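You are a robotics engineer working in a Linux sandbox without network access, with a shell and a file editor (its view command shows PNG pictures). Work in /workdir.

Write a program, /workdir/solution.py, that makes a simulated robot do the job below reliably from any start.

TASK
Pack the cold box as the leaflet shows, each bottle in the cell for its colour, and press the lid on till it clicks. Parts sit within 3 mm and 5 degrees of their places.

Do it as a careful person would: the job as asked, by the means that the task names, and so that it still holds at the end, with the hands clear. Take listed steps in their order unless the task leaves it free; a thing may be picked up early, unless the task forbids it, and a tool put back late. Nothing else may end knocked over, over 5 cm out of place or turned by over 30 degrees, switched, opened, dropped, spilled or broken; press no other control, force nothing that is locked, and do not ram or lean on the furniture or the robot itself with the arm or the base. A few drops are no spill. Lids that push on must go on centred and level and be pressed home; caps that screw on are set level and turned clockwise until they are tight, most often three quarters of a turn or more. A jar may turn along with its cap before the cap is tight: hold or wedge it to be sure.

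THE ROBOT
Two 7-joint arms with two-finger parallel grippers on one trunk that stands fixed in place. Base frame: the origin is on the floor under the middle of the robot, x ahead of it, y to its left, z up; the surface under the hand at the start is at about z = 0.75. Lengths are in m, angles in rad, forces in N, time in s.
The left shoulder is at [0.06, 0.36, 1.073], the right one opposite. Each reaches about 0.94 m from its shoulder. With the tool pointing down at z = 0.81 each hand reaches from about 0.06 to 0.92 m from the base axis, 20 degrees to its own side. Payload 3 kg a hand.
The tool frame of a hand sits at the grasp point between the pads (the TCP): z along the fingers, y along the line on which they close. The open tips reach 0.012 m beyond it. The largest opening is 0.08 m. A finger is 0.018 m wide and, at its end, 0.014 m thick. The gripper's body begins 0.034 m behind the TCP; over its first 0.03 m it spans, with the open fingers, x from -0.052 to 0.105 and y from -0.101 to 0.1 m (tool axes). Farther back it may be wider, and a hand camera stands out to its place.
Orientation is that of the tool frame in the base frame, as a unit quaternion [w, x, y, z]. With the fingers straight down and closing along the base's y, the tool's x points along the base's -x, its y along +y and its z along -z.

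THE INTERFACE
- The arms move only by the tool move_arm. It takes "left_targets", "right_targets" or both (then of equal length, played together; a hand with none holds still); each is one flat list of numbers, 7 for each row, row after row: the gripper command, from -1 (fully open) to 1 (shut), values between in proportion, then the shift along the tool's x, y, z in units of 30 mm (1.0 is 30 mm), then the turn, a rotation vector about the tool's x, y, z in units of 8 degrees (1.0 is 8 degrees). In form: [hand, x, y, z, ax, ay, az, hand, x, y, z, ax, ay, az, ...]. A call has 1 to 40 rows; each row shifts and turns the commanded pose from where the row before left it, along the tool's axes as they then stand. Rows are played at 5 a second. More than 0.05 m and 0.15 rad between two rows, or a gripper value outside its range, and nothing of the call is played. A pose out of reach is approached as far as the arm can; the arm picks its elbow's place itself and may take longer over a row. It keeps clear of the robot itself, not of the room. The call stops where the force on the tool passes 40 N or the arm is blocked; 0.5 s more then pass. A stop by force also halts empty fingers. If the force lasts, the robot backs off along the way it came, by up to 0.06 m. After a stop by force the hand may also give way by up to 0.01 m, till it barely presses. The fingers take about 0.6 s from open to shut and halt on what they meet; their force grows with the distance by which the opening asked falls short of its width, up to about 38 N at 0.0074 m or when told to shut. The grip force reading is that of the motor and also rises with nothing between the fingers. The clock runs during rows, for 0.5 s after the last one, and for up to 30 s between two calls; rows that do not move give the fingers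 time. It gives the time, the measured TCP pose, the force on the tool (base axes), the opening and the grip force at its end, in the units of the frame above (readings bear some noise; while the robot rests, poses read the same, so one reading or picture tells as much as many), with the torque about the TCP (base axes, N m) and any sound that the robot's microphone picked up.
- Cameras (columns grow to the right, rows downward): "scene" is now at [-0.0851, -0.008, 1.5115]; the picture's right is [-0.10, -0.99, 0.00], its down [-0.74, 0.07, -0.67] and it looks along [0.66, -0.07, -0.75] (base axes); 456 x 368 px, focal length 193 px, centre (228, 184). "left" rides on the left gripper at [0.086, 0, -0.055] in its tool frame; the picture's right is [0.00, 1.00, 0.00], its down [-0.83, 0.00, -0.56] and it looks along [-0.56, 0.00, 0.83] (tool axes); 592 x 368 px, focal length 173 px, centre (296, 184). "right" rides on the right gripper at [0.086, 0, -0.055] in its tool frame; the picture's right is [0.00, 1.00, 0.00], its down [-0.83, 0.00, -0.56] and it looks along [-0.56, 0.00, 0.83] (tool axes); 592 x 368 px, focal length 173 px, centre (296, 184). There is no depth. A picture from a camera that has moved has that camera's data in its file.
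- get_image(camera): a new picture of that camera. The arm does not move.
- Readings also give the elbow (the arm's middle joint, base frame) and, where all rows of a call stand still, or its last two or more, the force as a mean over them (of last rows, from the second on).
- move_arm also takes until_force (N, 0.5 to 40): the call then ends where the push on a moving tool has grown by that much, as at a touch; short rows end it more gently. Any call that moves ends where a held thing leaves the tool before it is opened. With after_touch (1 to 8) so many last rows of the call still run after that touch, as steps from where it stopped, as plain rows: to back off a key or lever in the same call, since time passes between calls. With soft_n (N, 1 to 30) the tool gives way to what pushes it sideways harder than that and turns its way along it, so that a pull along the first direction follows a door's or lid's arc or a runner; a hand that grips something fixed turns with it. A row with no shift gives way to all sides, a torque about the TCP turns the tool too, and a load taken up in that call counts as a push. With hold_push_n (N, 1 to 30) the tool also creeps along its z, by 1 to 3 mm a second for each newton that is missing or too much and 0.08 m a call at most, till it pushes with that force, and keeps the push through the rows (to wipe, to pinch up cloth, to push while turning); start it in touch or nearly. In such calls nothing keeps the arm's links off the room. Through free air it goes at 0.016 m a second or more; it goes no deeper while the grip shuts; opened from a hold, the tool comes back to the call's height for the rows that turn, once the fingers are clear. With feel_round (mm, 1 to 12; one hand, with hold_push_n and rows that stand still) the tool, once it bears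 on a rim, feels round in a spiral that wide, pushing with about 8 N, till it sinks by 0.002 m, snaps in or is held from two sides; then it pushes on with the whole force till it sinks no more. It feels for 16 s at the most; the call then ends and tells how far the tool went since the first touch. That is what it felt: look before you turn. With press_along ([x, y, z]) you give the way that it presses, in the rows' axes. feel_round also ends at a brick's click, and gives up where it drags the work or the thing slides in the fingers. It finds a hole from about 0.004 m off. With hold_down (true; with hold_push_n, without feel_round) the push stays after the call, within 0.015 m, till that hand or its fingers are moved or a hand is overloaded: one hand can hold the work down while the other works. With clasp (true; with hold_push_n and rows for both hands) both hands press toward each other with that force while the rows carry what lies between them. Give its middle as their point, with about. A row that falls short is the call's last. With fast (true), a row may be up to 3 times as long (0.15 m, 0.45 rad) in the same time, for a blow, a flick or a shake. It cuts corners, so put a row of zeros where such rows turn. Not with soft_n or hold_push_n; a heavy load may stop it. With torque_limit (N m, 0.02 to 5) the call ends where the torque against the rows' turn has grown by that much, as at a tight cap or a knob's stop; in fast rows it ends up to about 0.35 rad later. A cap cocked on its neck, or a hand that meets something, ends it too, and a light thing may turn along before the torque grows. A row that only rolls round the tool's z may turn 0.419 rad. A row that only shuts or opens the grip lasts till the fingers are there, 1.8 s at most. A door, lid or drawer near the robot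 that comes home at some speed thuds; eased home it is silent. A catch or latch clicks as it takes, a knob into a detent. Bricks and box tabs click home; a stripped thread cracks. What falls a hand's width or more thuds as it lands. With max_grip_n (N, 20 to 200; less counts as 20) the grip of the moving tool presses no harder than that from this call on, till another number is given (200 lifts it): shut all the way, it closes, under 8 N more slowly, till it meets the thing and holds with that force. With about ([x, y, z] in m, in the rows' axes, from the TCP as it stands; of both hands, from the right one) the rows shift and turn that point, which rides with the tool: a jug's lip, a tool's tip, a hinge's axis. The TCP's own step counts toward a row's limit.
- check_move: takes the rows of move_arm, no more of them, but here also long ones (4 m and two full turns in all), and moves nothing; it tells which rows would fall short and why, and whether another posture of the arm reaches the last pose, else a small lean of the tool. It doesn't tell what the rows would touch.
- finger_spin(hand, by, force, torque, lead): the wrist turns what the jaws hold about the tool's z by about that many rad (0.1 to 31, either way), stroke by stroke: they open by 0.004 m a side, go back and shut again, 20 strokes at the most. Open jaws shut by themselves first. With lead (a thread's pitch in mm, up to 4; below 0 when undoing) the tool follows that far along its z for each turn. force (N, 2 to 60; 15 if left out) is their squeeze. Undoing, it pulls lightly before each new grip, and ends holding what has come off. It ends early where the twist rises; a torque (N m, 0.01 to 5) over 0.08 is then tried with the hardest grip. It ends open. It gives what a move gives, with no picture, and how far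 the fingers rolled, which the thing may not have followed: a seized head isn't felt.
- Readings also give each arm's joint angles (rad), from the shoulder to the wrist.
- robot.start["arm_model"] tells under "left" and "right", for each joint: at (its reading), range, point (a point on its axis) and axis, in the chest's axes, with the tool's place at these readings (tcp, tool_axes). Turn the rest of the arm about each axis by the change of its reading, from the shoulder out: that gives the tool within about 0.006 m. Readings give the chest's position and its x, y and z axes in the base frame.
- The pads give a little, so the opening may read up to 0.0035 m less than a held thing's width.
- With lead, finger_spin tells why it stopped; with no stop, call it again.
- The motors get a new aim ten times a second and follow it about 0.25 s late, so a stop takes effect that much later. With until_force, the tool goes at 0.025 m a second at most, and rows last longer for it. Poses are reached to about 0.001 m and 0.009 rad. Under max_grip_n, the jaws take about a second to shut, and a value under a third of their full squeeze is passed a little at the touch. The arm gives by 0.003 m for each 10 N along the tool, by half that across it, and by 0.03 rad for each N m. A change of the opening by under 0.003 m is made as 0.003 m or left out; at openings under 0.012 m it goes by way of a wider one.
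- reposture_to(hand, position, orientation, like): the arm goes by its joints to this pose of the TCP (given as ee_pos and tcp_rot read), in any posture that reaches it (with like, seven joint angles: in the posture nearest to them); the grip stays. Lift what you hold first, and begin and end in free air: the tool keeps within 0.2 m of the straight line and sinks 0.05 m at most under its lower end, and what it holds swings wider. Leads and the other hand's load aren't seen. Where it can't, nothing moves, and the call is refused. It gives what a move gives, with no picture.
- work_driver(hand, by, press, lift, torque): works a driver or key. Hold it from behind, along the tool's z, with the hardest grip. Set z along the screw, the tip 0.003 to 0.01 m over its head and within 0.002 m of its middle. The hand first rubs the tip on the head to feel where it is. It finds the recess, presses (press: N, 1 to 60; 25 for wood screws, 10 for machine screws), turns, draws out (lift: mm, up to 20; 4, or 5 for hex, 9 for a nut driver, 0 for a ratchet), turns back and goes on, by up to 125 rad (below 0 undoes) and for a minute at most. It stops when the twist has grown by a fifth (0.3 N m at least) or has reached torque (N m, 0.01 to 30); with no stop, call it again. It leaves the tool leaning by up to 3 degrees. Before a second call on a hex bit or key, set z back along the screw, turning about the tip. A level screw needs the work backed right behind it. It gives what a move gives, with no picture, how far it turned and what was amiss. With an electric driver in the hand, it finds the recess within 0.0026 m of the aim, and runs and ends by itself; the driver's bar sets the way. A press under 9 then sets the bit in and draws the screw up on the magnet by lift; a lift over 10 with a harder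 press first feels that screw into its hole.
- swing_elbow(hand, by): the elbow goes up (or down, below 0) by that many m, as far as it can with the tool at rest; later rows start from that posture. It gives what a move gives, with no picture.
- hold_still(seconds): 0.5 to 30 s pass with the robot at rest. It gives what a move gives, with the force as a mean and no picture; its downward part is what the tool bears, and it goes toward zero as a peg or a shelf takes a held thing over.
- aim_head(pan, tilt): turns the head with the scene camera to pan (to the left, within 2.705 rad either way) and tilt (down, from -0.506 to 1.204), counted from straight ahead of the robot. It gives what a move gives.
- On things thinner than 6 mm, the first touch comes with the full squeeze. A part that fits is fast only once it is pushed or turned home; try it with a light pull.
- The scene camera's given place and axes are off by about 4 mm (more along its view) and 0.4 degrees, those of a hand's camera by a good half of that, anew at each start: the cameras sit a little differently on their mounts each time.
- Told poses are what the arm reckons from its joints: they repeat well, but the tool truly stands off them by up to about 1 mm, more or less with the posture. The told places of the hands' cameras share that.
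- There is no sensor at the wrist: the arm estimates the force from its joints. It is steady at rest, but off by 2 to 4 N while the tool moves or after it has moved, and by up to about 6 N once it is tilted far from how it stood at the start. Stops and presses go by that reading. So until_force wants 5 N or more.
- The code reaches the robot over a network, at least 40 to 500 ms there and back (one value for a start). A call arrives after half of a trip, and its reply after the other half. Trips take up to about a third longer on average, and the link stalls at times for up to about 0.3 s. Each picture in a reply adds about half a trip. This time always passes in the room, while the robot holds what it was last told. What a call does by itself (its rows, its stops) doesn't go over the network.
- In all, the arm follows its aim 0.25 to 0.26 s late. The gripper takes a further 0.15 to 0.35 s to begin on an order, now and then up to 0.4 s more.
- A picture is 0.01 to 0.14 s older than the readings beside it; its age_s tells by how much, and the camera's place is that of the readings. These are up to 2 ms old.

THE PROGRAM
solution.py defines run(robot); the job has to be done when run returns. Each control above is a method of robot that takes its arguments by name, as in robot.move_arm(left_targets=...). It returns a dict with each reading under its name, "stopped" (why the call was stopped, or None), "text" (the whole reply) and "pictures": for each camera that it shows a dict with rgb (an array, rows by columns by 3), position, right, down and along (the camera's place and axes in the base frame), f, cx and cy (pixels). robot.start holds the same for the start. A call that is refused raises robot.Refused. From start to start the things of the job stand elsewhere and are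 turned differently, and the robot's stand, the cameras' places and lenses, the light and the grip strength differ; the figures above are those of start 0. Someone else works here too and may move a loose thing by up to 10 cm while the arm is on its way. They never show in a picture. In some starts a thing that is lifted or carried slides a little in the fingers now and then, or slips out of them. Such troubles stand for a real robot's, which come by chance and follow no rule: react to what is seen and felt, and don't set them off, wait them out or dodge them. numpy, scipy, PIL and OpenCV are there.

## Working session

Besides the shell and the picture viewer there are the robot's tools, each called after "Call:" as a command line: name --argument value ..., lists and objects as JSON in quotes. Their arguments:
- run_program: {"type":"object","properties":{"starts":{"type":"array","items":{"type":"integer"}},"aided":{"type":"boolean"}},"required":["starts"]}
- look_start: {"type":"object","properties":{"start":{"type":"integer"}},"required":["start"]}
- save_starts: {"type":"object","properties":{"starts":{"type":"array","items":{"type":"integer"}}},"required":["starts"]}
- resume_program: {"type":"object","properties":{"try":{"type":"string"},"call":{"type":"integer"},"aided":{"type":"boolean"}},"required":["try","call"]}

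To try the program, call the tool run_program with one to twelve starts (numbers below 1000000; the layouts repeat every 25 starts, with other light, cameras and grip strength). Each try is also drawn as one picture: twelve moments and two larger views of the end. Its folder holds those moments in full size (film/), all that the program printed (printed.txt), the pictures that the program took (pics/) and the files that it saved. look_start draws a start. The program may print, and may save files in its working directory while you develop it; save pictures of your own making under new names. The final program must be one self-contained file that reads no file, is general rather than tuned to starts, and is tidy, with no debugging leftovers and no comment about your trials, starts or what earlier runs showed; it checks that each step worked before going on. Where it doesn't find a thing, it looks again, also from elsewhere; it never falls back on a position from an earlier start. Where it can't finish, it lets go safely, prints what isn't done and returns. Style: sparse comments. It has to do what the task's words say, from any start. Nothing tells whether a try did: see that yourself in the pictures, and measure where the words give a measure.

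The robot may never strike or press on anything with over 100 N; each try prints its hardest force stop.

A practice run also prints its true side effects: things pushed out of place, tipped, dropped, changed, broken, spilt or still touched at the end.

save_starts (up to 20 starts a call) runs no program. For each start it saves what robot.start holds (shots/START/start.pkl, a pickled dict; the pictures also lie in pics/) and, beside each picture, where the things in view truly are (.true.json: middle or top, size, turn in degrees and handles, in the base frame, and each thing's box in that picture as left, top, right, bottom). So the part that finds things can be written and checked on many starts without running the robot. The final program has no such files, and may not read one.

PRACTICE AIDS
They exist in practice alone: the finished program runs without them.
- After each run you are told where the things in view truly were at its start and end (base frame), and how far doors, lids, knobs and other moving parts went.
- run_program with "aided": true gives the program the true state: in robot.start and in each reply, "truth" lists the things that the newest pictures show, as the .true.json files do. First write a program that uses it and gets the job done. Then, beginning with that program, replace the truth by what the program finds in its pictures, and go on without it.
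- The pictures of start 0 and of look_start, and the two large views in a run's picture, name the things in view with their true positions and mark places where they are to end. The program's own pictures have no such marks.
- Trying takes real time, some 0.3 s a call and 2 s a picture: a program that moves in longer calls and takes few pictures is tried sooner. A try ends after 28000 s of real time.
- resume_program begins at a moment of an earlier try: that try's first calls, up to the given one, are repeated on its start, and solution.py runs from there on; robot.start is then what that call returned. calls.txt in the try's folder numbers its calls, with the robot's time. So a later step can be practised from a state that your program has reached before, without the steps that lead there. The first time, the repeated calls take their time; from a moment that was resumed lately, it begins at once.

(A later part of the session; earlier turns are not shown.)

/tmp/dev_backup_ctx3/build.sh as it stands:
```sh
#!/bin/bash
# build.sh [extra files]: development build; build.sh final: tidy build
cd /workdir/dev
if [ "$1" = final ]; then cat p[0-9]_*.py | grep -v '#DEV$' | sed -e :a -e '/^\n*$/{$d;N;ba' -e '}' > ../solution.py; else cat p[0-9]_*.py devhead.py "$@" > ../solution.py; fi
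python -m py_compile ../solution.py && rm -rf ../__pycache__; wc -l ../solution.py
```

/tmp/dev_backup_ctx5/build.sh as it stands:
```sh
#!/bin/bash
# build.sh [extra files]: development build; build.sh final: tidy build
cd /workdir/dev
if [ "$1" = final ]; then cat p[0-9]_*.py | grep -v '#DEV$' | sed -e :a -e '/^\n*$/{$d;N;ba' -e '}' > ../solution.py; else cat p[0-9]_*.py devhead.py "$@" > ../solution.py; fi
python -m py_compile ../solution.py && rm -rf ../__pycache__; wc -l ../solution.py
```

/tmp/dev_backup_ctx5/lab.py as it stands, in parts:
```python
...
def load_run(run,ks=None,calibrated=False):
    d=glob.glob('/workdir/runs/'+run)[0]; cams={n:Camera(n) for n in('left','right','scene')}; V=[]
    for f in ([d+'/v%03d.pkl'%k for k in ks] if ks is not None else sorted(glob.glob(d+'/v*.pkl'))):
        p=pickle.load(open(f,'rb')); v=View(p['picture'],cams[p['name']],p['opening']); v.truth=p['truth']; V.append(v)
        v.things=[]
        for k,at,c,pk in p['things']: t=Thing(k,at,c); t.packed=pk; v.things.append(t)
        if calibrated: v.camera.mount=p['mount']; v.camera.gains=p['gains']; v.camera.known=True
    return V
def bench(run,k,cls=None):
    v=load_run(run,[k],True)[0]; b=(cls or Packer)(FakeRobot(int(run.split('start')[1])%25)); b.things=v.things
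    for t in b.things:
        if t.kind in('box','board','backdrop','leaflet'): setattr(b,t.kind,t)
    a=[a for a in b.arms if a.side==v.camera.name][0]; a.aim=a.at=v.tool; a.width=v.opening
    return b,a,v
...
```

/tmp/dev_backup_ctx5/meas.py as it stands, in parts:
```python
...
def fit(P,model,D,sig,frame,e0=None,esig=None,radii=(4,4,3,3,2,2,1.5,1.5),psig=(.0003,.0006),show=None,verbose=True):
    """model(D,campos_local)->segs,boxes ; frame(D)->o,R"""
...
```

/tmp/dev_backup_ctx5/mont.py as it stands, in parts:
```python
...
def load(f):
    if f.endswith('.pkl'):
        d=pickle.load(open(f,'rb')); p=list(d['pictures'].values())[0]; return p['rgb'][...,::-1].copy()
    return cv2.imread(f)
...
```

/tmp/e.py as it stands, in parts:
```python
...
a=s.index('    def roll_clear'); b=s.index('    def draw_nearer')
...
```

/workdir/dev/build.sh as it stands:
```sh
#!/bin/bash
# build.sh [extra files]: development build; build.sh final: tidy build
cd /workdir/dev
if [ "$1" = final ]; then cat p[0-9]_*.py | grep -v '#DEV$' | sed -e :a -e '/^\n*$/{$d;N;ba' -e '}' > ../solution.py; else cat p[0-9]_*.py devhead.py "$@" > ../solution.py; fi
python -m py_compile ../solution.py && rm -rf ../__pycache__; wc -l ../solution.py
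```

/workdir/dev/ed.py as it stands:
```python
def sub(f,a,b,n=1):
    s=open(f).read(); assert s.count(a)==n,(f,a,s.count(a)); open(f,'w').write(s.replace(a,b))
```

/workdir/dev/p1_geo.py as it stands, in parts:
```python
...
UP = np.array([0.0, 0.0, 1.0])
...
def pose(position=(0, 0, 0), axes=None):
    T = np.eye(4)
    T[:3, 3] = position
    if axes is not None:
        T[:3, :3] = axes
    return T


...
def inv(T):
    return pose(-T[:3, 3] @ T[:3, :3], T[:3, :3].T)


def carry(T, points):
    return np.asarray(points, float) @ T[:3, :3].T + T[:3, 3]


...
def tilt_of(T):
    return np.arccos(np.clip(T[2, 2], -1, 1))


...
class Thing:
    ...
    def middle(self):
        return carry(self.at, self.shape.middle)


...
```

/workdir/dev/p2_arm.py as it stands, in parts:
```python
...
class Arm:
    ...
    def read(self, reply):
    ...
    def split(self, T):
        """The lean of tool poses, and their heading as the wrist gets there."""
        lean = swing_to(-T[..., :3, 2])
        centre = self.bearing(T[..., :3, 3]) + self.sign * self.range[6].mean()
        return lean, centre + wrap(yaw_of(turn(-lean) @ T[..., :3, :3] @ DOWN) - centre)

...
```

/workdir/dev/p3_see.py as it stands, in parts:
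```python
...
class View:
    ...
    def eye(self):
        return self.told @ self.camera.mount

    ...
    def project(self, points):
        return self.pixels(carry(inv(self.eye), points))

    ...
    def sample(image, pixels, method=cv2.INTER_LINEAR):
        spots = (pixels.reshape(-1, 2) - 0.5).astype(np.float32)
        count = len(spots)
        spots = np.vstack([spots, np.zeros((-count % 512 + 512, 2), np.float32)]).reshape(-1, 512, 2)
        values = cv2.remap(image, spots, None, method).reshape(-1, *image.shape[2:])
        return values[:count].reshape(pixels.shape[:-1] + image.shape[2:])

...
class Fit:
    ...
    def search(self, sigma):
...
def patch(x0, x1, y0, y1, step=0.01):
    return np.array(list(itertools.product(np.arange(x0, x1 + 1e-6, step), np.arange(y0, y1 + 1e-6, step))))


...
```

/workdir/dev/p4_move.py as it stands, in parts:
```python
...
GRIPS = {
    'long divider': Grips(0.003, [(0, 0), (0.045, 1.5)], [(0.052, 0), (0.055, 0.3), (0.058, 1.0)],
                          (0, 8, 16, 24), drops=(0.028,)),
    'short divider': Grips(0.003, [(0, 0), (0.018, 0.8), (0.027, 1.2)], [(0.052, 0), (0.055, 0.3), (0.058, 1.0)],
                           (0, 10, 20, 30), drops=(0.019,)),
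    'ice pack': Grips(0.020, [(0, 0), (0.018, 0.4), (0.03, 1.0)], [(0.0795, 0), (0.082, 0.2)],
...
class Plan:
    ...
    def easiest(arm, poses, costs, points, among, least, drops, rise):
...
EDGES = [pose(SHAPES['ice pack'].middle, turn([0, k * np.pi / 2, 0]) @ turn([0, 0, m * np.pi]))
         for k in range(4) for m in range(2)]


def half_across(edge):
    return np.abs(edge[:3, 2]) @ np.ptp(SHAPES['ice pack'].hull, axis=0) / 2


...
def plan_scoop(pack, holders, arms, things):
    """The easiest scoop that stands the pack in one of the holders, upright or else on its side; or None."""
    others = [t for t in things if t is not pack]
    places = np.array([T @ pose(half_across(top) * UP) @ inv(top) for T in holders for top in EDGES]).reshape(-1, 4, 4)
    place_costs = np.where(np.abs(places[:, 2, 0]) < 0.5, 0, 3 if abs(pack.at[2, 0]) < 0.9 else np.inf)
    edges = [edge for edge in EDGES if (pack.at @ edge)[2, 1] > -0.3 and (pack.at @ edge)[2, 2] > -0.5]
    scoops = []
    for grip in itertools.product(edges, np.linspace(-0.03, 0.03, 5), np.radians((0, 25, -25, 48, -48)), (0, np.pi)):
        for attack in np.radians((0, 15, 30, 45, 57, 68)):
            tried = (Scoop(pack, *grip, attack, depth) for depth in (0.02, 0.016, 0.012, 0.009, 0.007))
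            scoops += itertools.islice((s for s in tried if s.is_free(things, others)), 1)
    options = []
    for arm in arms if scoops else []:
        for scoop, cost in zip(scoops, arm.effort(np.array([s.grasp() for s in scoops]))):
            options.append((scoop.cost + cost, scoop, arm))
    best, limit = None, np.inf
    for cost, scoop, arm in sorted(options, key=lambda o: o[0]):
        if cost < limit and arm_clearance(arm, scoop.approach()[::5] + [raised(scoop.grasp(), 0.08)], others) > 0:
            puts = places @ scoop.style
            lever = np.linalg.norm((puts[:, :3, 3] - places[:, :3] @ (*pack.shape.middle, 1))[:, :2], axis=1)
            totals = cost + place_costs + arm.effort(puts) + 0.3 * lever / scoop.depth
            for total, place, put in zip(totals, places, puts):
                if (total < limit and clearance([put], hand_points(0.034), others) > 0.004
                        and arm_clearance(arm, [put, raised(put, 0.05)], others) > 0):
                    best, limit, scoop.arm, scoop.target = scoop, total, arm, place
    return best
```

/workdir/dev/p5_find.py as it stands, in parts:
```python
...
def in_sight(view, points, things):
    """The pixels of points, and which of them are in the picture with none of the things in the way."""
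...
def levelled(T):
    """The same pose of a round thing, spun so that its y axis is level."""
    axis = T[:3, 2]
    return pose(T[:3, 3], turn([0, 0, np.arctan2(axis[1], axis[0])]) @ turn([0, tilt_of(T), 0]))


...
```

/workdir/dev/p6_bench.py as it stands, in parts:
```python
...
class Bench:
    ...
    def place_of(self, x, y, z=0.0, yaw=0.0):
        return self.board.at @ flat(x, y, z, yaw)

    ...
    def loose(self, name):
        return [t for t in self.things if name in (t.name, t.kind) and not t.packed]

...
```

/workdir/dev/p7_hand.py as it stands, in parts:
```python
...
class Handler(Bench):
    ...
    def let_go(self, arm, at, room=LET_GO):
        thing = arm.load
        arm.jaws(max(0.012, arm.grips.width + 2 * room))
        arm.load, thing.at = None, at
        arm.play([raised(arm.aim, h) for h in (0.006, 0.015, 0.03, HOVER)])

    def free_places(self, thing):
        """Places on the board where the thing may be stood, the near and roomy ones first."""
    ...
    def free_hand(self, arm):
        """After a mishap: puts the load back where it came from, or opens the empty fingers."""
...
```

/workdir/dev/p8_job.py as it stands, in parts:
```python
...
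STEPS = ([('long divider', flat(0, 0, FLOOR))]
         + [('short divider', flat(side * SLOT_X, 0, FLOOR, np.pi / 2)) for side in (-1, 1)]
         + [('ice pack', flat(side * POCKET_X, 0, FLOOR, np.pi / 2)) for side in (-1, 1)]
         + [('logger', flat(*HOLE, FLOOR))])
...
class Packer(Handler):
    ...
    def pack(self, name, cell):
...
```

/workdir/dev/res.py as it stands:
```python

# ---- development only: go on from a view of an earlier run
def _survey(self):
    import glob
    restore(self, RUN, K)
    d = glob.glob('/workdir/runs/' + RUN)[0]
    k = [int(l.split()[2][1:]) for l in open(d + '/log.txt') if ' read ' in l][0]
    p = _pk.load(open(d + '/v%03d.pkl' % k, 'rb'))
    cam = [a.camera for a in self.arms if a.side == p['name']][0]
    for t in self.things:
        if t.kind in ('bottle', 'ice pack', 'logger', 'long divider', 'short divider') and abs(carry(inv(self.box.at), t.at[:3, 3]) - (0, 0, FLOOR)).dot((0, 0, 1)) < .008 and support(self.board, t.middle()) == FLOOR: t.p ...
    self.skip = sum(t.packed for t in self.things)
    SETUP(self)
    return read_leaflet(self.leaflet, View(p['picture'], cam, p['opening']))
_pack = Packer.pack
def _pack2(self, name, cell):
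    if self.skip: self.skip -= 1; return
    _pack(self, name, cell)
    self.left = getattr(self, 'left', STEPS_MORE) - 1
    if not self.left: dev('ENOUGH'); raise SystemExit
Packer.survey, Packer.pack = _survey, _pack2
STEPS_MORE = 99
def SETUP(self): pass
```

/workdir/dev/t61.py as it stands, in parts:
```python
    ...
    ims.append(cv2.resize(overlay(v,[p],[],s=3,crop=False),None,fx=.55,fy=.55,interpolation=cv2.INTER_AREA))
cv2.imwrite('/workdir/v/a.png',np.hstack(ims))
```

```bash
cd /workdir/dev; cp x.py x_off.py; cat > x.py <<'E'
RUN, K, STEPS_MORE = '062_start151', 57, 3
def SETUP(self):
    arm = self.arms[1]; pack = self.loose('ice pack')[0]
    p = _pk.load(open('/workdir/runs/062_start151/v056.pkl', 'rb'))
    arm.load, arm.grips, arm.width = pack, GRIPS['ice pack'], 0
    arm.hold = arm.first_hold = inv(View(p['picture'], arm.camera, p['opening']).tool) @ pack.at
    arm.origin = self.place_of(.315, -.147, .086) @ pose(axes=(inv(self.board.at) @ pack.at)[:3, :3].round())
    arm.read(self.robot.get_image(camera='right')) if 0 else None
    self.free_hand(arm)
E
./build.sh res.py x.py
```

```text
2426 ../solution.py
```

Call:
resume_program --try "062_start151" --call 191 --aided true

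```text
start 151: the program ran to its end; ended at 2957 s after 1286 calls; force stops 0; side effects: none; picture: runs/063_start151/film.png
truly, at the start (base frame, m): long divider middle [0.421, 0.48, 0.787], turned -90.0 degrees; short divider middle [0.365, 0.545, 0.787], turned -90.0 degrees; short divider middle [0.365, 0.415, 0.787], turned -90.0 degrees; ice pack middle [0.398, 0.215, 0.802], turned -90.0 degrees; ice pack middle [0.398, 0.135, 0.802], turned -90.0 degrees; pink yoghurt bottle middle [0.603, 0.009, 0.796], turned -171.0 degrees; yellow yoghurt bottle middle [0.569, 0.172, 0.805], turned 2.0 degrees; green yoghurt bottle middle [0.493, 0.198, 0.805], turned -84.0 degrees; yellow yoghurt bottle middle [0.586, 0.25, 0.805], turned -90.0 degrees; green yoghurt bottle middle [0.586, 0.1, 0.805], turned -90.0 degrees; pink yoghurt bottle middle [0.419, 0.062, 0.805], turned 99.0 degrees; temperature logger middle [0.408, 0.305, 0.803], turned -90.0 degrees; cold box lid middle [0.468, 0.782, 0.795], turned 94.0 degrees; packing board middle [0.483, 0.45, 0.767], turned -90.0 degrees; cold box middle [0.545, 0.45, 0.801], turned -90.0 degrees; cold box leaflet middle [0.78, 0.102, 0.883], turned -90.0 degrees
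truly, at the end (base frame, m): long divider middle [0.546, 0.452, 0.803], turned -90.0 degrees; short divider middle [0.546, 0.476, 0.803], turned 180.0 degrees; short divider middle [0.545, 0.427, 0.803], turned 180.0 degrees; ice pack middle [0.398, 0.136, 0.802], turned 90.0 degrees; ice pack middle [0.547, 0.558, 0.818], turned -90.0 degrees; pink yoghurt bottle middle [0.603, 0.009, 0.796], turned -171.0 degrees; yellow yoghurt bottle middle [0.569, 0.172, 0.805], turned 2.0 degrees; green yoghurt bottle middle [0.493, 0.198, 0.805], turned -84.0 degrees; yellow yoghurt bottle middle [0.586, 0.25, 0.805], turned -90.0 degrees; green yoghurt bottle middle [0.586, 0.1, 0.805], turned -90.0 degrees; pink yoghurt bottle middle [0.419, 0.062, 0.805], turned 99.0 degrees; temperature logger middle [0.408, 0.305, 0.803], turned -90.0 degrees; cold box middle [0.546, 0.451, 0.801], turned -90.0 degrees; packing board middle [0.483, 0.45, 0.767], turned -90.0 degrees
Trying again: no grip on the ice pack.
Trying again: no grip on the ice pack.
Trying again: no grip on the ice pack.
Trying again: the ice pack has left the fingers.
Trying again: no grip on the ice pack.
Trying again: no grip on the ice pack.
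Trying again: no grip on the ice pack.
Trying again: no grip on the ice pack.
Trying again: no grip on the ice pack.
Stopped: no grip on the ice pack. Not done: ice pack, logger, pink bottle, yellow bottle, green bottle, yellow bottle, green bottle, pink bottle, lid.
```

```bash
cd /workdir/runs; grep -v -E 'steady|bottle (pink|green|yellow)|still logger' 063_start151/log.txt | cut -c1-200 | head -50
```

```text
382.9 #2 v-1 KEY taken 
382.9 #2 v0    true [-0.7 -0.8 7.1] tilt 179 span -0 boxerr [-0.3 0.8 -0.1 0.0 -0.6 -2.7]
383.8 #4 v1 gauge 0.953 101 [-1.5 -0.1 3.8 9.8 12.2 -0.6] 62.1 far 73.3 [-0.2 -0.1 6.4 10.2 2.4 -0.2] 19.5
389.5 #7 v1 set 17.2 [1.2 1.1 2.3]
390.3 #9 v2 gauge 0.957 112 [0.0 0.0 0.1 1.3 1.6 -0.6] 76.5 far 76.5 [-0.0 -0.0 0.1 1.3 1.8 -0.7] 19.5
402.0 #13 v2 set 0.834 [2.0 0.9 0.6]
405.0 #15 v2 read [2.0 3.0] [9.9 9.6 9.4]
405.0 #15 v2 read [1.0 1.0] [9.1 9.1 8.6]
405.0 #15 v2 SCOOP right cost 0.5 attack 0 style [0.0 0.0 13.0] [-0.0 0.0 1.0] tcp [315.0 -147.0 73.0] z [0.0 -0.0 -1.0] to [315.0 -147.0 43.0] putz [0.0 -0.0 -1.0]
421.4 #19 v4 refit ice pack [92.2 96.7] 234 [1.0 -1.3 0.4 5.3 3.4 -0.7] 156 156 1
425.4 #21 v4 under [0.3 0.2 -0.8 -0.8 -1.1 -4.0] [1.4 0.6 1.0]
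425.4 #22 v5    pack [314.6 -147.7 42.9] tilt 180 z [0.0 86.0]
427.1 #23 v5 shut 19.8 [1.4 -0.1 0.7]
427.1 #24 v6    pack [314.6 -147.7 42.9] tilt 180 z [0.0 86.0]
429.4 #25 v6 up 19.8 [-0.1 0.8 -2.4]
429.4 #26 v7    pack [314.6 -147.7 72.9] tilt 180 z [30.0 116.0]
430.5 #28 v8 gauge 0.943 97 [-0.6 0.4 -1.1 -5.5 3.1 -2.0] 64.5 far 64.5 [-1.1 0.4 -2.2 -5.4 5.8 -1.3] 19.8
442.2 #32 v8 set 1.07 [0.1 0.0 0.0]
445.2 #34 v8 SCOOP right cost 0.5 attack 0 style [0.0 0.0 13.0] [-0.0 0.0 1.0] tcp [315.0 -147.0 73.0] z [0.0 -0.0 -1.0] to [315.0 -147.0 43.0] putz [0.0 -0.0 -1.0]
460.2 #38 v10 refit ice pack [91.6 96.6] 233 [1.1 -1.3 0.1 4.5 3.3 -4.8] 156 156 1
464.2 #40 v10 under [-0.5 0.1 -1.3 4.4 0.8 -1.9] [0.9 0.9 0.7]
464.2 #41 v11    pack [314.6 -147.7 42.9] tilt 180 z [0.0 86.0]
465.9 #42 v11 shut 19.8 [2.1 0.1 -0.7]
465.9 #43 v12    pack [314.6 -147.7 42.9] tilt 180 z [0.0 86.0]
468.2 #44 v12 up 19.8 [0.6 -1.4 -1.2]
468.2 #45 v13    pack [314.6 -147.7 72.9] tilt 180 z [30.0 116.0]
469.2 #47 v14 gauge 0.95 98 [-0.3 0.4 -0.7 -2.5 -0.1 -0.1] 66.5 far 65.8 [-0.4 0.4 -0.9 -2.6 1.2 -0.0] 19.8
481.0 #51 v14 set 0.863 [2.2 0.6 0.3]
483.8 #53 v14 SCOOP right cost 0.5 attack 0 style [0.0 0.0 13.0] [-0.0 0.0 1.0] tcp [315.0 -147.0 73.0] z [0.0 -0.0 -1.0] to [315.0 -147.0 43.0] putz [0.0 -0.0 -1.0]
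499.0 #57 v16 refit ice pack [92.2 96.2] 233 [0.4 -1.2 0.3 0.8 4.8 -0.6] 156 156 1
503.0 #59 v16 under [-0.4 -0.3 -0.8 6.7 0.4 -0.1] [0.7 0.1 1.2]
503.0 #60 v17    pack [314.6 -147.7 42.9] tilt 180 z [0.0 86.0]
504.5 #61 v17 shut 19.8 [0.7 0.1 1.3]
504.5 #62 v18    pack [314.6 -147.7 42.9] tilt 180 z [0.0 86.0]
506.8 #63 v18 up 19.8 [1.7 0.3 -2.2]
506.8 #64 v19    pack [313.6 -148.7 71.9] tilt 180 z [29.0 115.0]
507.8 #66 v20 gauge 0.951 98 [-0.2 0.4 -0.2 3.5 0.1 -1.7] 67.8 far 67.8 [-0.4 0.4 -0.6 3.6 1.8 -2.0] 19.8
519.2 #70 v20 set 0.745 [2.5 0.6 0.2]
522.2 #72 v20 SCOOP right cost 0.5 attack 0 style [0.0 0.0 13.0] [-0.0 0.0 1.0] tcp [315.0 -147.0 73.0] z [0.0 -0.0 -1.0] to [315.0 -147.0 43.0] putz [0.0 -0.0 -1.0]
537.3 #76 v22 refit ice pack [93.3 96.7] 235 [0.2 -0.5 0.6 3.4 4.3 -2.3] 158 157 1
541.4 #78 v22 under [0.3 -0.3 -0.3 -2.7 -2.2 -2.4] [0.4 1.2 0.8]
541.4 #79 v23    pack [315.6 -148.7 42.9] tilt 180 z [0.0 86.0]
543.2 #80 v23 shut 19.8 [0.4 0.7 1.1]
543.2 #81 v24    pack [314.6 -148.7 42.9] tilt 180 z [0.0 86.0]
545.7 #82 v24 up 19.8 [0.2 0.1 -1.4]
545.7 #83 v25    pack [314.6 -147.7 71.9] tilt 180 z [29.0 115.0]
546.6 #85 v26 gauge 0.952 99 [-0.1 0.4 -0.8 4.7 -3.1 -3.1] 66.6 far 65.6 [-0.3 0.4 -1.2 4.9 -1.6 -3.2] 19.8
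558.3 #89 v26 set 0.777 [0.0 0.1 0.7]
561.3 #91 v26 SCOOP right cost 0.5 attack 0 style [0.0 0.0 13.0] [-0.0 0.0 1.0] tcp [315.0 -147.0 73.0] z [0.0 -0.0 -1.0] to [315.0 -147.0 43.0] putz [0.0 -0.0 -1.0]
577.7 #95 v28 refit ice pack [93.2 96.7] 234 [0.6 -1.0 0.4 4.9 0.9 2.0] 157 158 1
```

```bash
cd /workdir/dev; grep -h 'SCOOP' /workdir/runs/0[2-6]*/log.txt | grep -v -c XXX; grep 'SCOOP' /workdir/runs/0[2-6][0-9]*/log.txt | grep -v 063_ | sed 's/.*runs.//; s/.log.txt:[^S]*SCOOP//' | cut -c1-150 | tail -32; grep -n -A14 'def levelled' p5_find.py; grep -n -A42 'def find_fallen' p5_find.py
```

```text
68
028_start33 right cost 2.79 attack 57 style [-47.0 0.0 28.0] [1.0 0.0 0.0] tcp [295.3 -161.1 42.9] z [-0.0 0.5 -0.8] to [315.0 -147.0 43.0] putz [-0.0
029_start33 right cost 2.79 attack 57 style [-47.0 0.0 28.0] [1.0 0.0 0.0] tcp [295.4 -161.6 42.8] z [0.0 0.5 -0.8] to [315.0 -147.0 43.0] putz [-0.0 
030_start33 right cost 2.79 attack 57 style [-47.0 0.0 28.0] [1.0 0.0 0.0] tcp [295.2 -175.7 33.7] z [0.0 0.5 -0.8] to [315.0 -147.0 43.0] putz [-0.0 
031_start33 right cost 3.89 attack 57 style [52.0 0.0 58.0] [-1.0 0.0 -0.0] tcp [265.0 -176.9 33.4] z [-0.0 0.5 -0.8] to [315.0 -147.0 43.0] putz [0.0
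032_start36 right cost 1.75 attack 15 style [45.3 0.0 73.0] [-1.0 0.0 -0.0] tcp [172.3 -188.4 35.4] z [-0.0 1.0 -0.3] to [315.0 -147.0 43.0] putz [-0.
036_start51 right cost 4.44 attack 57 style [-52.0 -0.0 73.0] [1.0 0.0 0.0] tcp [274.2 -156.1 33.8] z [-0.0 0.5 -0.8] to [315.0 -147.0 43.0] putz [0.0
036_start52 right cost 1.57 attack 15 style [-48.3 -0.0 58.0] [1.0 0.0 0.0] tcp [188.3 -188.7 33.6] z [-0.0 1.0 -0.3] to [235.0 -147.0 43.0] putz [-0.
036_start60 left cost 0.917 attack 15 style [3.4 -0.0 75.1] [0.4 -0.0 -0.9] tcp [195.4 -10.3 104.9] z [-0.8 0.4 -0.5] to [235.0 -147.0 43.0] putz [-0.
056_start132 right cost 3.03 attack 45 style [-47.9 0.0 73.0] [0.9 0.0 -0.4] tcp [231.0 -182.3 35.9] z [-0.2 0.6 -0.7] to [235.0 -147.0 43.0] putz [0.
061_start135 right cost 5 attack 68 style [0.0 0.0 89.9] [0.0 0.0 -1.0] tcp [302.9 -142.4 34.0] z [0.4 -0.0 -0.9] to [235.0 -147.0 43.0] putz [0.0 0.0
062_start151 right cost 3.71 attack 57 style [-52.0 0.0 43.0] [1.0 0.0 0.0] tcp [203.7 -176.3 35.7] z [-0.1 0.5 -0.8] to [315.0 -147.0 49.0] putz [0.0
062_start151 right cost 0.765 attack 15 style [0.0 0.0 7.7] [-0.0 0.0 1.0] tcp [316.1 -179.2 49.0] z [-0.3 1.0 -0.0] to [315.0 -147.0 43.0] putz [0.0 
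147:def levelled(T):
148-    """The same pose of a round thing, spun so that its y axis is level."""
149-    axis = T[:3, 2]
150-    return pose(T[:3, 3], turn([0, 0, np.arctan2(axis[1], axis[0])]) @ turn([0, tilt_of(T), 0]))
151-
152-
153-BOTTLE_CORE = np.array([(0, 0, z) for z in (0.008, 0.025, 0.045, 0.062, 0.075, 0.086)]
154-                       + [(r * np.cos(a), r * np.sin(a), z) for r, z in ((0.015, 0.01), (0.015, 0.055), (0.009, 0.085))
155-                          for a in np.arange(4) * np.pi / 2])
156-
157-
158-def colour_volumes(plane, heights, views, things):
159-    """For each bottle colour, how well all views agree that a cell is filled with it."""
160-    points = np.stack([plane.points(z) for z in heights]).reshape(-1, 3)
161-    maps = [view.colours() for view in views]
277:def find_fallen(thing, board, views, things):
278-    """The fit of an ice pack, a bottle or the logger that may have come to rest in any way; or None."""
279-    shape, masks = thing.shape, []
280-    for view in views:
281-        maps = view.colours()
282-        masks.append(2 * cv2.morphologyEx(maps[thing.colour], cv2.MORPH_CLOSE, np.ones((3, 3))) - view.usable)
283-        if thing.kind == 'bottle':
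284-            masks[-1] += 0.7 * maps['white']
285-        for twin in (t for t in things if t.name == thing.name):
286-            pixels, seen = in_sight(view, carry(twin.at, shape.hull), [t for t in things if t is not twin])
287-            if seen.any():
288-                cv2.fillConvexPoly(masks[-1], cv2.convexHull(pixels[seen].round().astype(np.int32)), 0)
289-    plane, heights = Plane(board.at, -0.6, 0.7, -0.27, 0.25, 0.006), np.arange(0, 0.15, 0.006)
290-    points = np.stack([plane.points(z) for z in heights])
291-    votes = np.array([View.sample(mask, view.project(points)) for view, mask in zip(views, masks)])
292-    likely = np.maximum(votes, 0).sum(0) > 1.2
293-    votes = votes[:, likely] * [in_sight(view, points[likely], things)[1] for view in views]
294-    volume = np.zeros(likely.shape)
295-    volume[likely] = np.maximum(0, votes.sum(0) / (np.abs(votes).sum(0) + 0.7)) ** 3
296-    volume = gaussian_filter(volume, 3, mode='constant')
297-    if not volume.any():
298-        return None
299-    T = silhouette_search(shape, points.reshape(-1, 3)[volume.argmax()], views, masks, things)
300-    quarters = (0, 2) if isinstance(shape, Round) else (0, 1)
301-    guesses = [T @ pose(shape.middle, turn([0, k * np.pi / 2, 0])) @ pose(-shape.middle) for k in quarters]
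302-    fit = best_fit(shape, guesses, (0.004, 0.004, 0.005, 0.08, 0.08, 0.06), views, things)
303-    fit = Fit(shape, fit.at, (0.002, 0.002, 0.002, 0.03, 0.03, 0.03), views, things)
304-    if isinstance(shape, Round):
305-        fit.at = levelled(fit.at)
306-    elif fit.at[2, 2] < 0:
307-        fit.at = fit.at @ EDGES[4] @ inv(EDGES[0])
308-    return fit
309-
310-
```

```bash
cd /workdir/dev; python - <<'E'
from ed import sub
sub('p5_find.py',"""    if isinstance(shape, Round):
        fit.at = levelled(fit.at)
    elif fit.at[2, 2] < 0:
        fit.at = fit.at @ EDGES[4] @ inv(EDGES[0])
    return fit
""","""    fit.at = levelled(fit.at) if isinstance(shape, Round) else top_up(fit.at)
    return fit
""",1)
sub('p5_find.py',"""BOTTLE_CORE = ""","""def top_up(T):
    \"\"\"The same pose of an ice pack, whose two long edges are alike, with the upper one counted as its top.\"\"\"
    return T if T[2, 2] >= 0 else T @ EDGES[4] @ inv(EDGES[0])


BOTTLE_CORE = """,1)
sub('p7_hand.py',"""        arm.load, thing.at = None, at
""","""        arm.load, thing.at = None, top_up(at) if thing.kind == 'ice pack' else at
""",1)
from lab import *
ims=[]
for run,k in (('063_start151',3),('062_start151',45),('062_start151',51),('062_start151',33)):
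    v=load_run(run,[k],True)[0]; p=[t for t in v.things if t.kind=='ice pack' and not t.packed][0]
    c=v.project(p.middle()[None])[0].astype(int); im=np.pad(np.clip(v.rgb[...,::-1],0,255).astype(np.uint8),((80,80),(80,80),(0,0)))
    ims.append(cv2.resize(im[c[1]+20:c[1]+140,c[0]+15:c[0]+145][::-1,::-1],None,fx=3.5,fy=3.5,interpolation=cv2.INTER_CUBIC))
cv2.imwrite('/workdir/v/a.png',np.hstack(ims))
E
```

```text
(no output)
```

View /workdir/v/a.png

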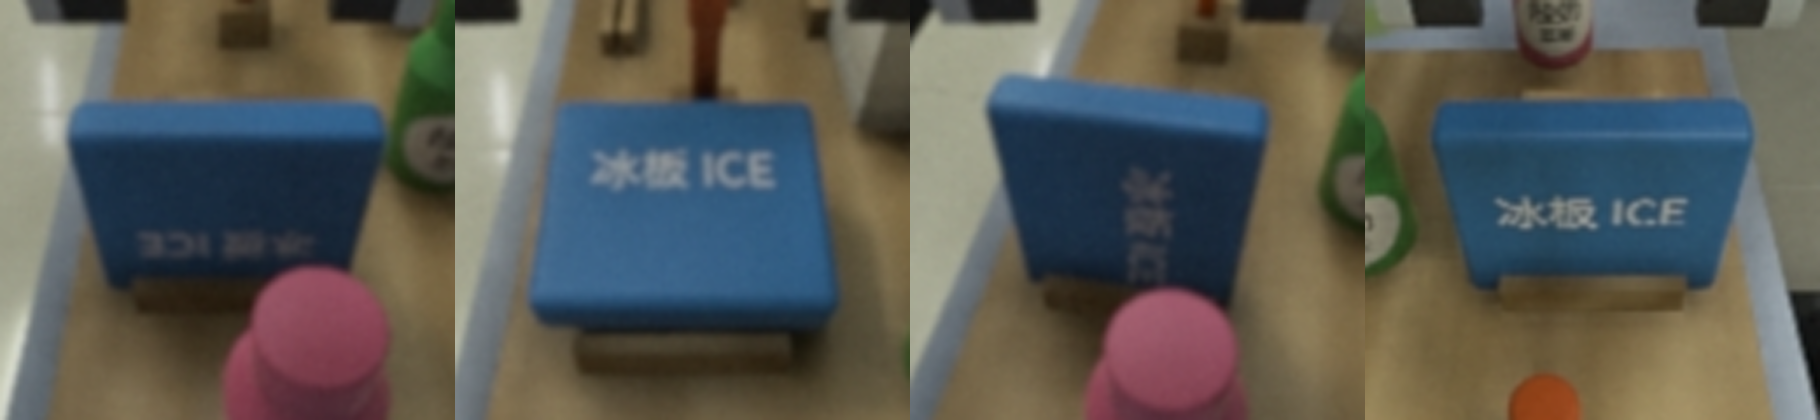

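```bash
cd /workdir/dev; cat > t62.py <<'E'
from lab import *
ims=[]
for run,k in (('062_start151',33),('062_start151',28),('062_start147',28),('062_start148',28),('062_start149',28),('062_start150',33),('062_start152',33),('062_start151',45)):
  for kk in range(k-4,k+5):
    v,w=load_run(run,[kk,kk+2],True); P=[t for t in w.things if t.kind=='ice pack' and not t.packed]
    if not P: continue
    p=min(P,key=lambda p:np.linalg.norm(p.middle()-v.eye[:3,3])); e=carry(inv(p.at),v.eye[:3,3])
    if abs(e[1])>.08 and np.linalg.norm(e)<.3 and abs(e[0])<.1:
        x,z=np.meshgrid(np.arange(-.055,.055,.0005),np.arange(.09,-.005,-.0005)); s=np.sign(e[1])
        im=View.sample(v.rgb,v.project(carry(p.at,np.stack([-s*x,s*.01+0*x,z],-1))))[...,::-1].clip(0,255).astype(np.uint8).copy()
        for zz in range(0,90,10): cv2.line(im,(0,180-2*zz),(8,180-2*zz),(0,0,255))
        ims.append(im); break
cv2.imwrite('/workdir/v/a.png',np.hstack(ims))
E
python t62.py
```

```text
(no output)
```

View /workdir/v/a.png

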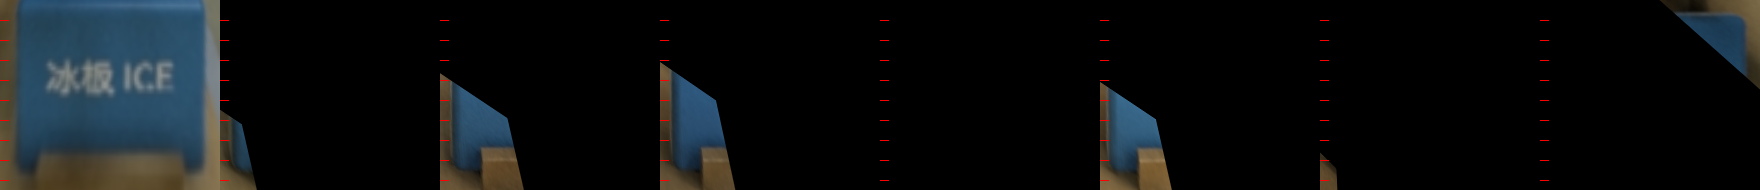

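```bash
cd /workdir/dev; python - <<'E'
from ed import sub
sub('p5_find.py',"""def top_up(T):
    \"\"\"The same pose of an ice pack, whose two long edges are alike, with the upper one counted as its top.\"\"\"
    return T if T[2, 2] >= 0 else T @ EDGES[4] @ inv(EDGES[0])
""","""PRINT = np.array([(x, y, z) for x, z in patch(-0.03, 0.03, 0.047, 0.059, 0.003) for y in (-0.01, 0.01)])


def print_up(T, views, things):
    \"\"\"The same pose of an ice pack, with the edge that lies nearer to its print counted as its top.\"\"\"
    lead, things = 0, things + [Thing('ice pack', T)]
    for view in views:
        paleness = view.rgb.min(2) / (view.rgb.max(2) + 1)
        (upper, seen), (lower, also_seen) = (in_sight(view, carry(P, PRINT), things) for P in (T, T @ UPENDED))
        lead += (View.sample(paleness, upper) - View.sample(paleness, lower))[seen & also_seen].sum()
    dev('print', lead)  #DEV
    return T if lead + T[2, 2] > 0 else T @ UPENDED
""",1)
sub('p5_find.py',"else top_up(fit.at)","else print_up(fit.at, views, things)",1)
sub('p7_hand.py',"""        arm.load, thing.at = None, top_up(at) if thing.kind == 'ice pack' else at
""","""        arm.load, thing.at = None, at
""",1)
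sub('p4_move.py',"""         for k in range(4) for m in range(2)]
""","""         for k in range(4) for m in range(2)]
UPENDED = EDGES[4] @ inv(EDGES[0])
""",1)
E
cat > t63.py <<'E'
from lab import *
import lab
L=[]
def dev(*a): L.append(a[1])
print_up.__globals__['dev']=dev
for d in sorted(glob.glob('/workdir/runs/061_*')+glob.glob('/workdir/runs/062_*')):
    run=d.split('/')[-1]; V=load_run(run,range(3,13),True); th=V[-1].things
    for p in [t for t in th if t.kind=='ice pack']:
        print_up(p.at,V[:5],[t for t in th if t is not p])
print(np.round(L,1)); L.clear()
for run,ks in (('062_start151',range(35,42)),('061_start135',None),('056_start132',None),('036_start51',None),('036_start52',None),('036_start60',None),('032_start36',None),('031_start33',None)):
    lg=open(glob.glob('/workdir/runs/'+run)[0]+'/log.txt').read(); k=int(re.search(r'v(\d+) fallen ice',lg)[1])
    V=load_run(run,range(max(0,k-6),k+2),True); th=V[-1].things; V=V[:-1]
    for p in [t for t in th if t.kind=='ice pack' and not t.packed and tilt_of(t.at)>.2]:
        T=print_up(p.at,V,[t for t in th if t is not p]); B=[t for t in th if t.kind=='board'][0]
        tr=V[-1].truth or []; tr=tr['things'] if isinstance(tr,dict) else tr
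        print(run,L[-1],(inv(B.at)@T)[:3,2].round(2),'tilt %.0f'%np.degrees(tilt_of(T)),[t['tilt'] for t in tr if t['name']=='ice pack'])
E
python t63.py
```

```text
[36.4 55.5 23.8 48.5 37.4 47.4 30.2 47.4 39.3 57.6 29.7 48.5 30.3 49.4 34.4 36.9 34.2 45.8 30.3 49.6 37.  44.7 26.3 46.1 36.1 53.9 35.  38.  37.1 51.4 30.4 47.8 37.4 50.2 32.3 40.7]
062_start151 180.60912 [-0.99  0.    0.14] tilt 82 [82, 0]
061_start135 188.25237 [-1.    0.06  0.01] tilt 89 []
056_start132 -165.01398 [-0.96  0.01 -0.3 ] tilt 107 []
036_start51 -171.80727 [ 1.    0.06 -0.  ] tilt 90 [0, 90]
036_start52 170.76138 [-0.99 -0.    0.14] tilt 82 [82, 0]
036_start60 178.70476 [ 0.95 -0.01  0.31] tilt 72 [0, 72]
032_start36 203.6287 [-0.99 -0.    0.15] tilt 82 [82, 0]
031_start33 165.38028 [-1.   -0.    0.01] tilt 89 [0, 90]
```

```bash
cd /workdir/dev; python - <<'E'
from ed import sub
sub('p4_move.py',"""    places = np.array([T @ pose(half_across(top) * UP) @ inv(top) for T in holders for top in EDGES]).reshape(-1, 4, 4)
""","""    tops = [top for top in EDGES if top[2, 2] > -0.5]
    places = np.array([T @ pose(half_across(top) * UP) @ inv(top) for T in holders for top in tops]).reshape(-1, 4, 4)
""",1)
E
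cat > t64.py <<'E'
from lab import *
part=int(sys.argv[1]); rng=np.random.default_rng(part)
cases=[('062_start151',42),('061_start135',None),('056_start132',None),('036_start51',None),('036_start52',None),('036_start60',None),('032_start36',None),('031_start33',None)]
def chain(b,p):
    out=[]
    for _ in range(3):
        pl=b.easiest([p],[(b.box.at@STEPS[4][1],0)])
        if pl: return out+['ok %.1f'%pl.cost]
        s=plan_scoop(p,b.free_places(p),b.arms,b.things)
        if not s: return out+['NONE']
        p.at=s.target; out.append('%s %.1f a%d %s'%(s.arm.side[0],s.cost,np.degrees(s.attack),'up' if p.at[2,2]>.5 else 'side'))
    return out
for run,k in cases[part::2]:
    lg=open(glob.glob('/workdir/runs/'+run)[0]+'/log.txt').read(); k=int(re.search(r'v(\d+) fallen ice',lg)[1])+1
    b,a,v=bench(run,k); p=[t for t in b.things if t.kind=='ice pack' and not t.packed and tilt_of(t.at)>.2][0]; T=p.at
    for F in(np.eye(4),UPENDED):
        p.at=T@F; t=time.time(); print(run,(inv(b.board.at)@p.at)[:3,2].round(1),chain(b,p),'%.0fs'%(time.time()-t),flush=True)
E
(python t64.py 0 > /tmp/o0.txt & python t64.py 1 > /tmp/o1.txt; wait); cat /tmp/o0.txt /tmp/o1.txt
```

```text
062_start151 [-1.   0.   0.1] ['r 3.7 a57 side', 'r 0.7 a0 up', 'ok 0.7'] 21s
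062_start151 [ 1.  -0.  -0.1] ['r 3.7 a57 side', 'ok 3.1'] 7s
056_start132 [ 1.  -0.   0.3] ['r 3.0 a45 up', 'ok 0.5'] 6s
056_start132 [-1.   0.  -0.3] ['r 2.6 a14 side', 'r 0.7 a0 up', 'ok 0.5'] 18s
036_start52 [-1.  -0.   0.1] ['r 1.6 a14 up', 'ok 0.5'] 6s
036_start52 [ 1.   0.  -0.1] ['r 1.6 a14 side', 'ok 0.8'] 5s
032_start36 [-1.  -0.   0.1] ['r 1.8 a14 up', 'ok 0.5'] 6s
032_start36 [ 1.   0.  -0.1] ['r 1.6 a14 side', 'ok 0.8'] 6s
061_start135 [-1.   0.1  0. ] ['r 5.0 a68 up', 'ok 0.5'] 6s
061_start135 [ 1.  -0.1 -0. ] ['l 5.2 a68 up', 'ok 0.5'] 6s
036_start51 [-1.  -0.1  0. ] ['NONE'] 5s
036_start51 [ 1.   0.1 -0. ] ['NONE'] 5s
036_start60 [ 0.9 -0.   0.3] ['l 0.9 a14 up', 'ok 0.5'] 8s
036_start60 [-0.9  0.  -0.3] ['l 0.9 a14 side', 'ok 1.1'] 8s
031_start33 [-1. -0.  0.] ['r 5.0 a68 side', 'r 0.7 a0 up', 'ok 0.5'] 17s
031_start33 [ 1.  0. -0.] ['r 3.9 a57 up', 'ok 0.5'] 5s
```

```bash
cd /workdir/dev; grep -A12 'fallen ice' /workdir/runs/036_start51/log.txt | grep -v steady | cut -c1-200 | head -30; cat > t65.py <<'E'
from lab import *
run='036_start51'
lg=open(glob.glob('/workdir/runs/'+run)[0]+'/log.txt').read(); k=int(re.search(r'v(\d+) fallen ice',lg)[1])+1
b,a,v=bench(run,k)
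for t in b.things: print(t.name,(carry(inv(b.board.at),t.middle())*1e3).round(),t.packed,round(tilt_of(t.at),2))
p=[t for t in b.things if t.kind=='ice pack' and not t.packed and tilt_of(t.at)>.2][0]
print(len(b.free_places(p)))
E
python t65.py
```

```text
257.0 #121 v36 fallen ice pack 0.984 373 [302.3 -124.0 26.3] [-1.0 -0.1 0.0]
257.0 #121 v36    pack [235.5 -146.7 42.9] tilt 0 z [0.0 86.0]
257.0 #121 v36    pack [302.5 -123.8 25.9] tilt 90 z [16.0 36.0]
257.0 #121 v36 still logger 0.952 184
257.0 #121 v36 bottle yellow 0.807 0.857 [200.0 40.8 45.9] 0.393
257.0 #121 v36 bottle green 0.805 0.813 [252.4 -51.9 45.8] 0.589
257.0 #121 v36 bottle green 0.804 0.859 [350.3 41.3 45.5] 0.482
257.0 #121 v36 bottle pink 0.793 0.856 [441.2 57.6 37.1] 0.609
box [ 0. -1. 42.] False 0.0
board [-100.  175.  -38.] False 0.0
backdrop [-160.  324.  370.] False 0.0
long divider [-0. -0. 44.] True 0.0
short divider [-24.  -1.  45.] True 0.0
short divider [25. -1. 44.] True 0.0
ice pack [ 235. -147.   43.] False 0.0
logger [ 145. -137.   44.] False 0.0
leaflet [349. 234. 128.] False 0.03
lid [-332.  -77.   36.] False 0.01
ice pack [ 302. -124.   26.] False 1.57
yellow bottle [200.  41.  46.] False 0.01
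green bottle [252. -52.  46.] False 0.01
green bottle [350.  41.  46.] False 0.01
pink bottle [441.  58.  37.] False 0.01
pink bottle [ 390. -126.   43.] False 0.01
yellow bottle [278.  24.  46.] False 0.01
1
```

```bash
cd /workdir/dev; ls; cat build.sh; wc -l p*.py
```

```text
base0.py
bd.py
build.sh
chk.py
crop.py
devhead.py
e1.py
e10.py
e11.py
e12.py
e13.py
e2.py
e3.py
e4.py
e5.py
e6.py
e7.py
e8.py
e9.py
ed.py
lab.py
lg.sh
m1.py
m2.py
meas.py
mont.py
mv.py
p1_geo.py
p2_arm.py
p3_see.py
p4_move.py
p5_find.py
p6_bench.py
p7_hand.py
p8_job.py
r43.sh
res.py
slip.py
t0.py
t1.py
t10.py
t11.py
t12.py
t13.py
t14.py
t15.py
t16.py
t17.py
t18.py
t19.py
t2.py
t20.py
t21.py
t22.py
t23.py
t24.py
t25.py
t26.py
t27.py
t28.py
t3.py
t30.py
t31.py
t32.py
t33.py
t4.py
t40.py
t41.py
t42.py
t43.py
t44.py
t45.py
t46.py
t47.py
t5.py
t50.py
t51.py
t52.py
t53.py
t54.py
t55.py
t56.py
t57.py
t58.py
t59.py
t6.py
t60.py
t61.py
t62.py
t63.py
t64.py
t65.py
t7.py
t8.py
t9.py
util.py
x.py
x_off.py
#!/bin/bash
# build.sh [extra files]: development build; build.sh final: tidy build
cd /workdir/dev
if [ "$1" = final ]; then cat p[0-9]_*.py | grep -v '#DEV$' | sed -e :a -e '/^\n*$/{$d;N;ba' -e '}' > ../solution.py; else cat p[0-9]_*.py devhead.py "$@" > ../solution.py; fi
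python -m py_compile ../solution.py && rm -rf ../__pycache__; wc -l ../solution.py
   353 p1_geo.py
   237 p2_arm.py
   281 p3_see.py
   272 p4_move.py
   321 p5_find.py
   228 p6_bench.py
   374 p7_hand.py
   249 p8_job.py
  2315 total
```

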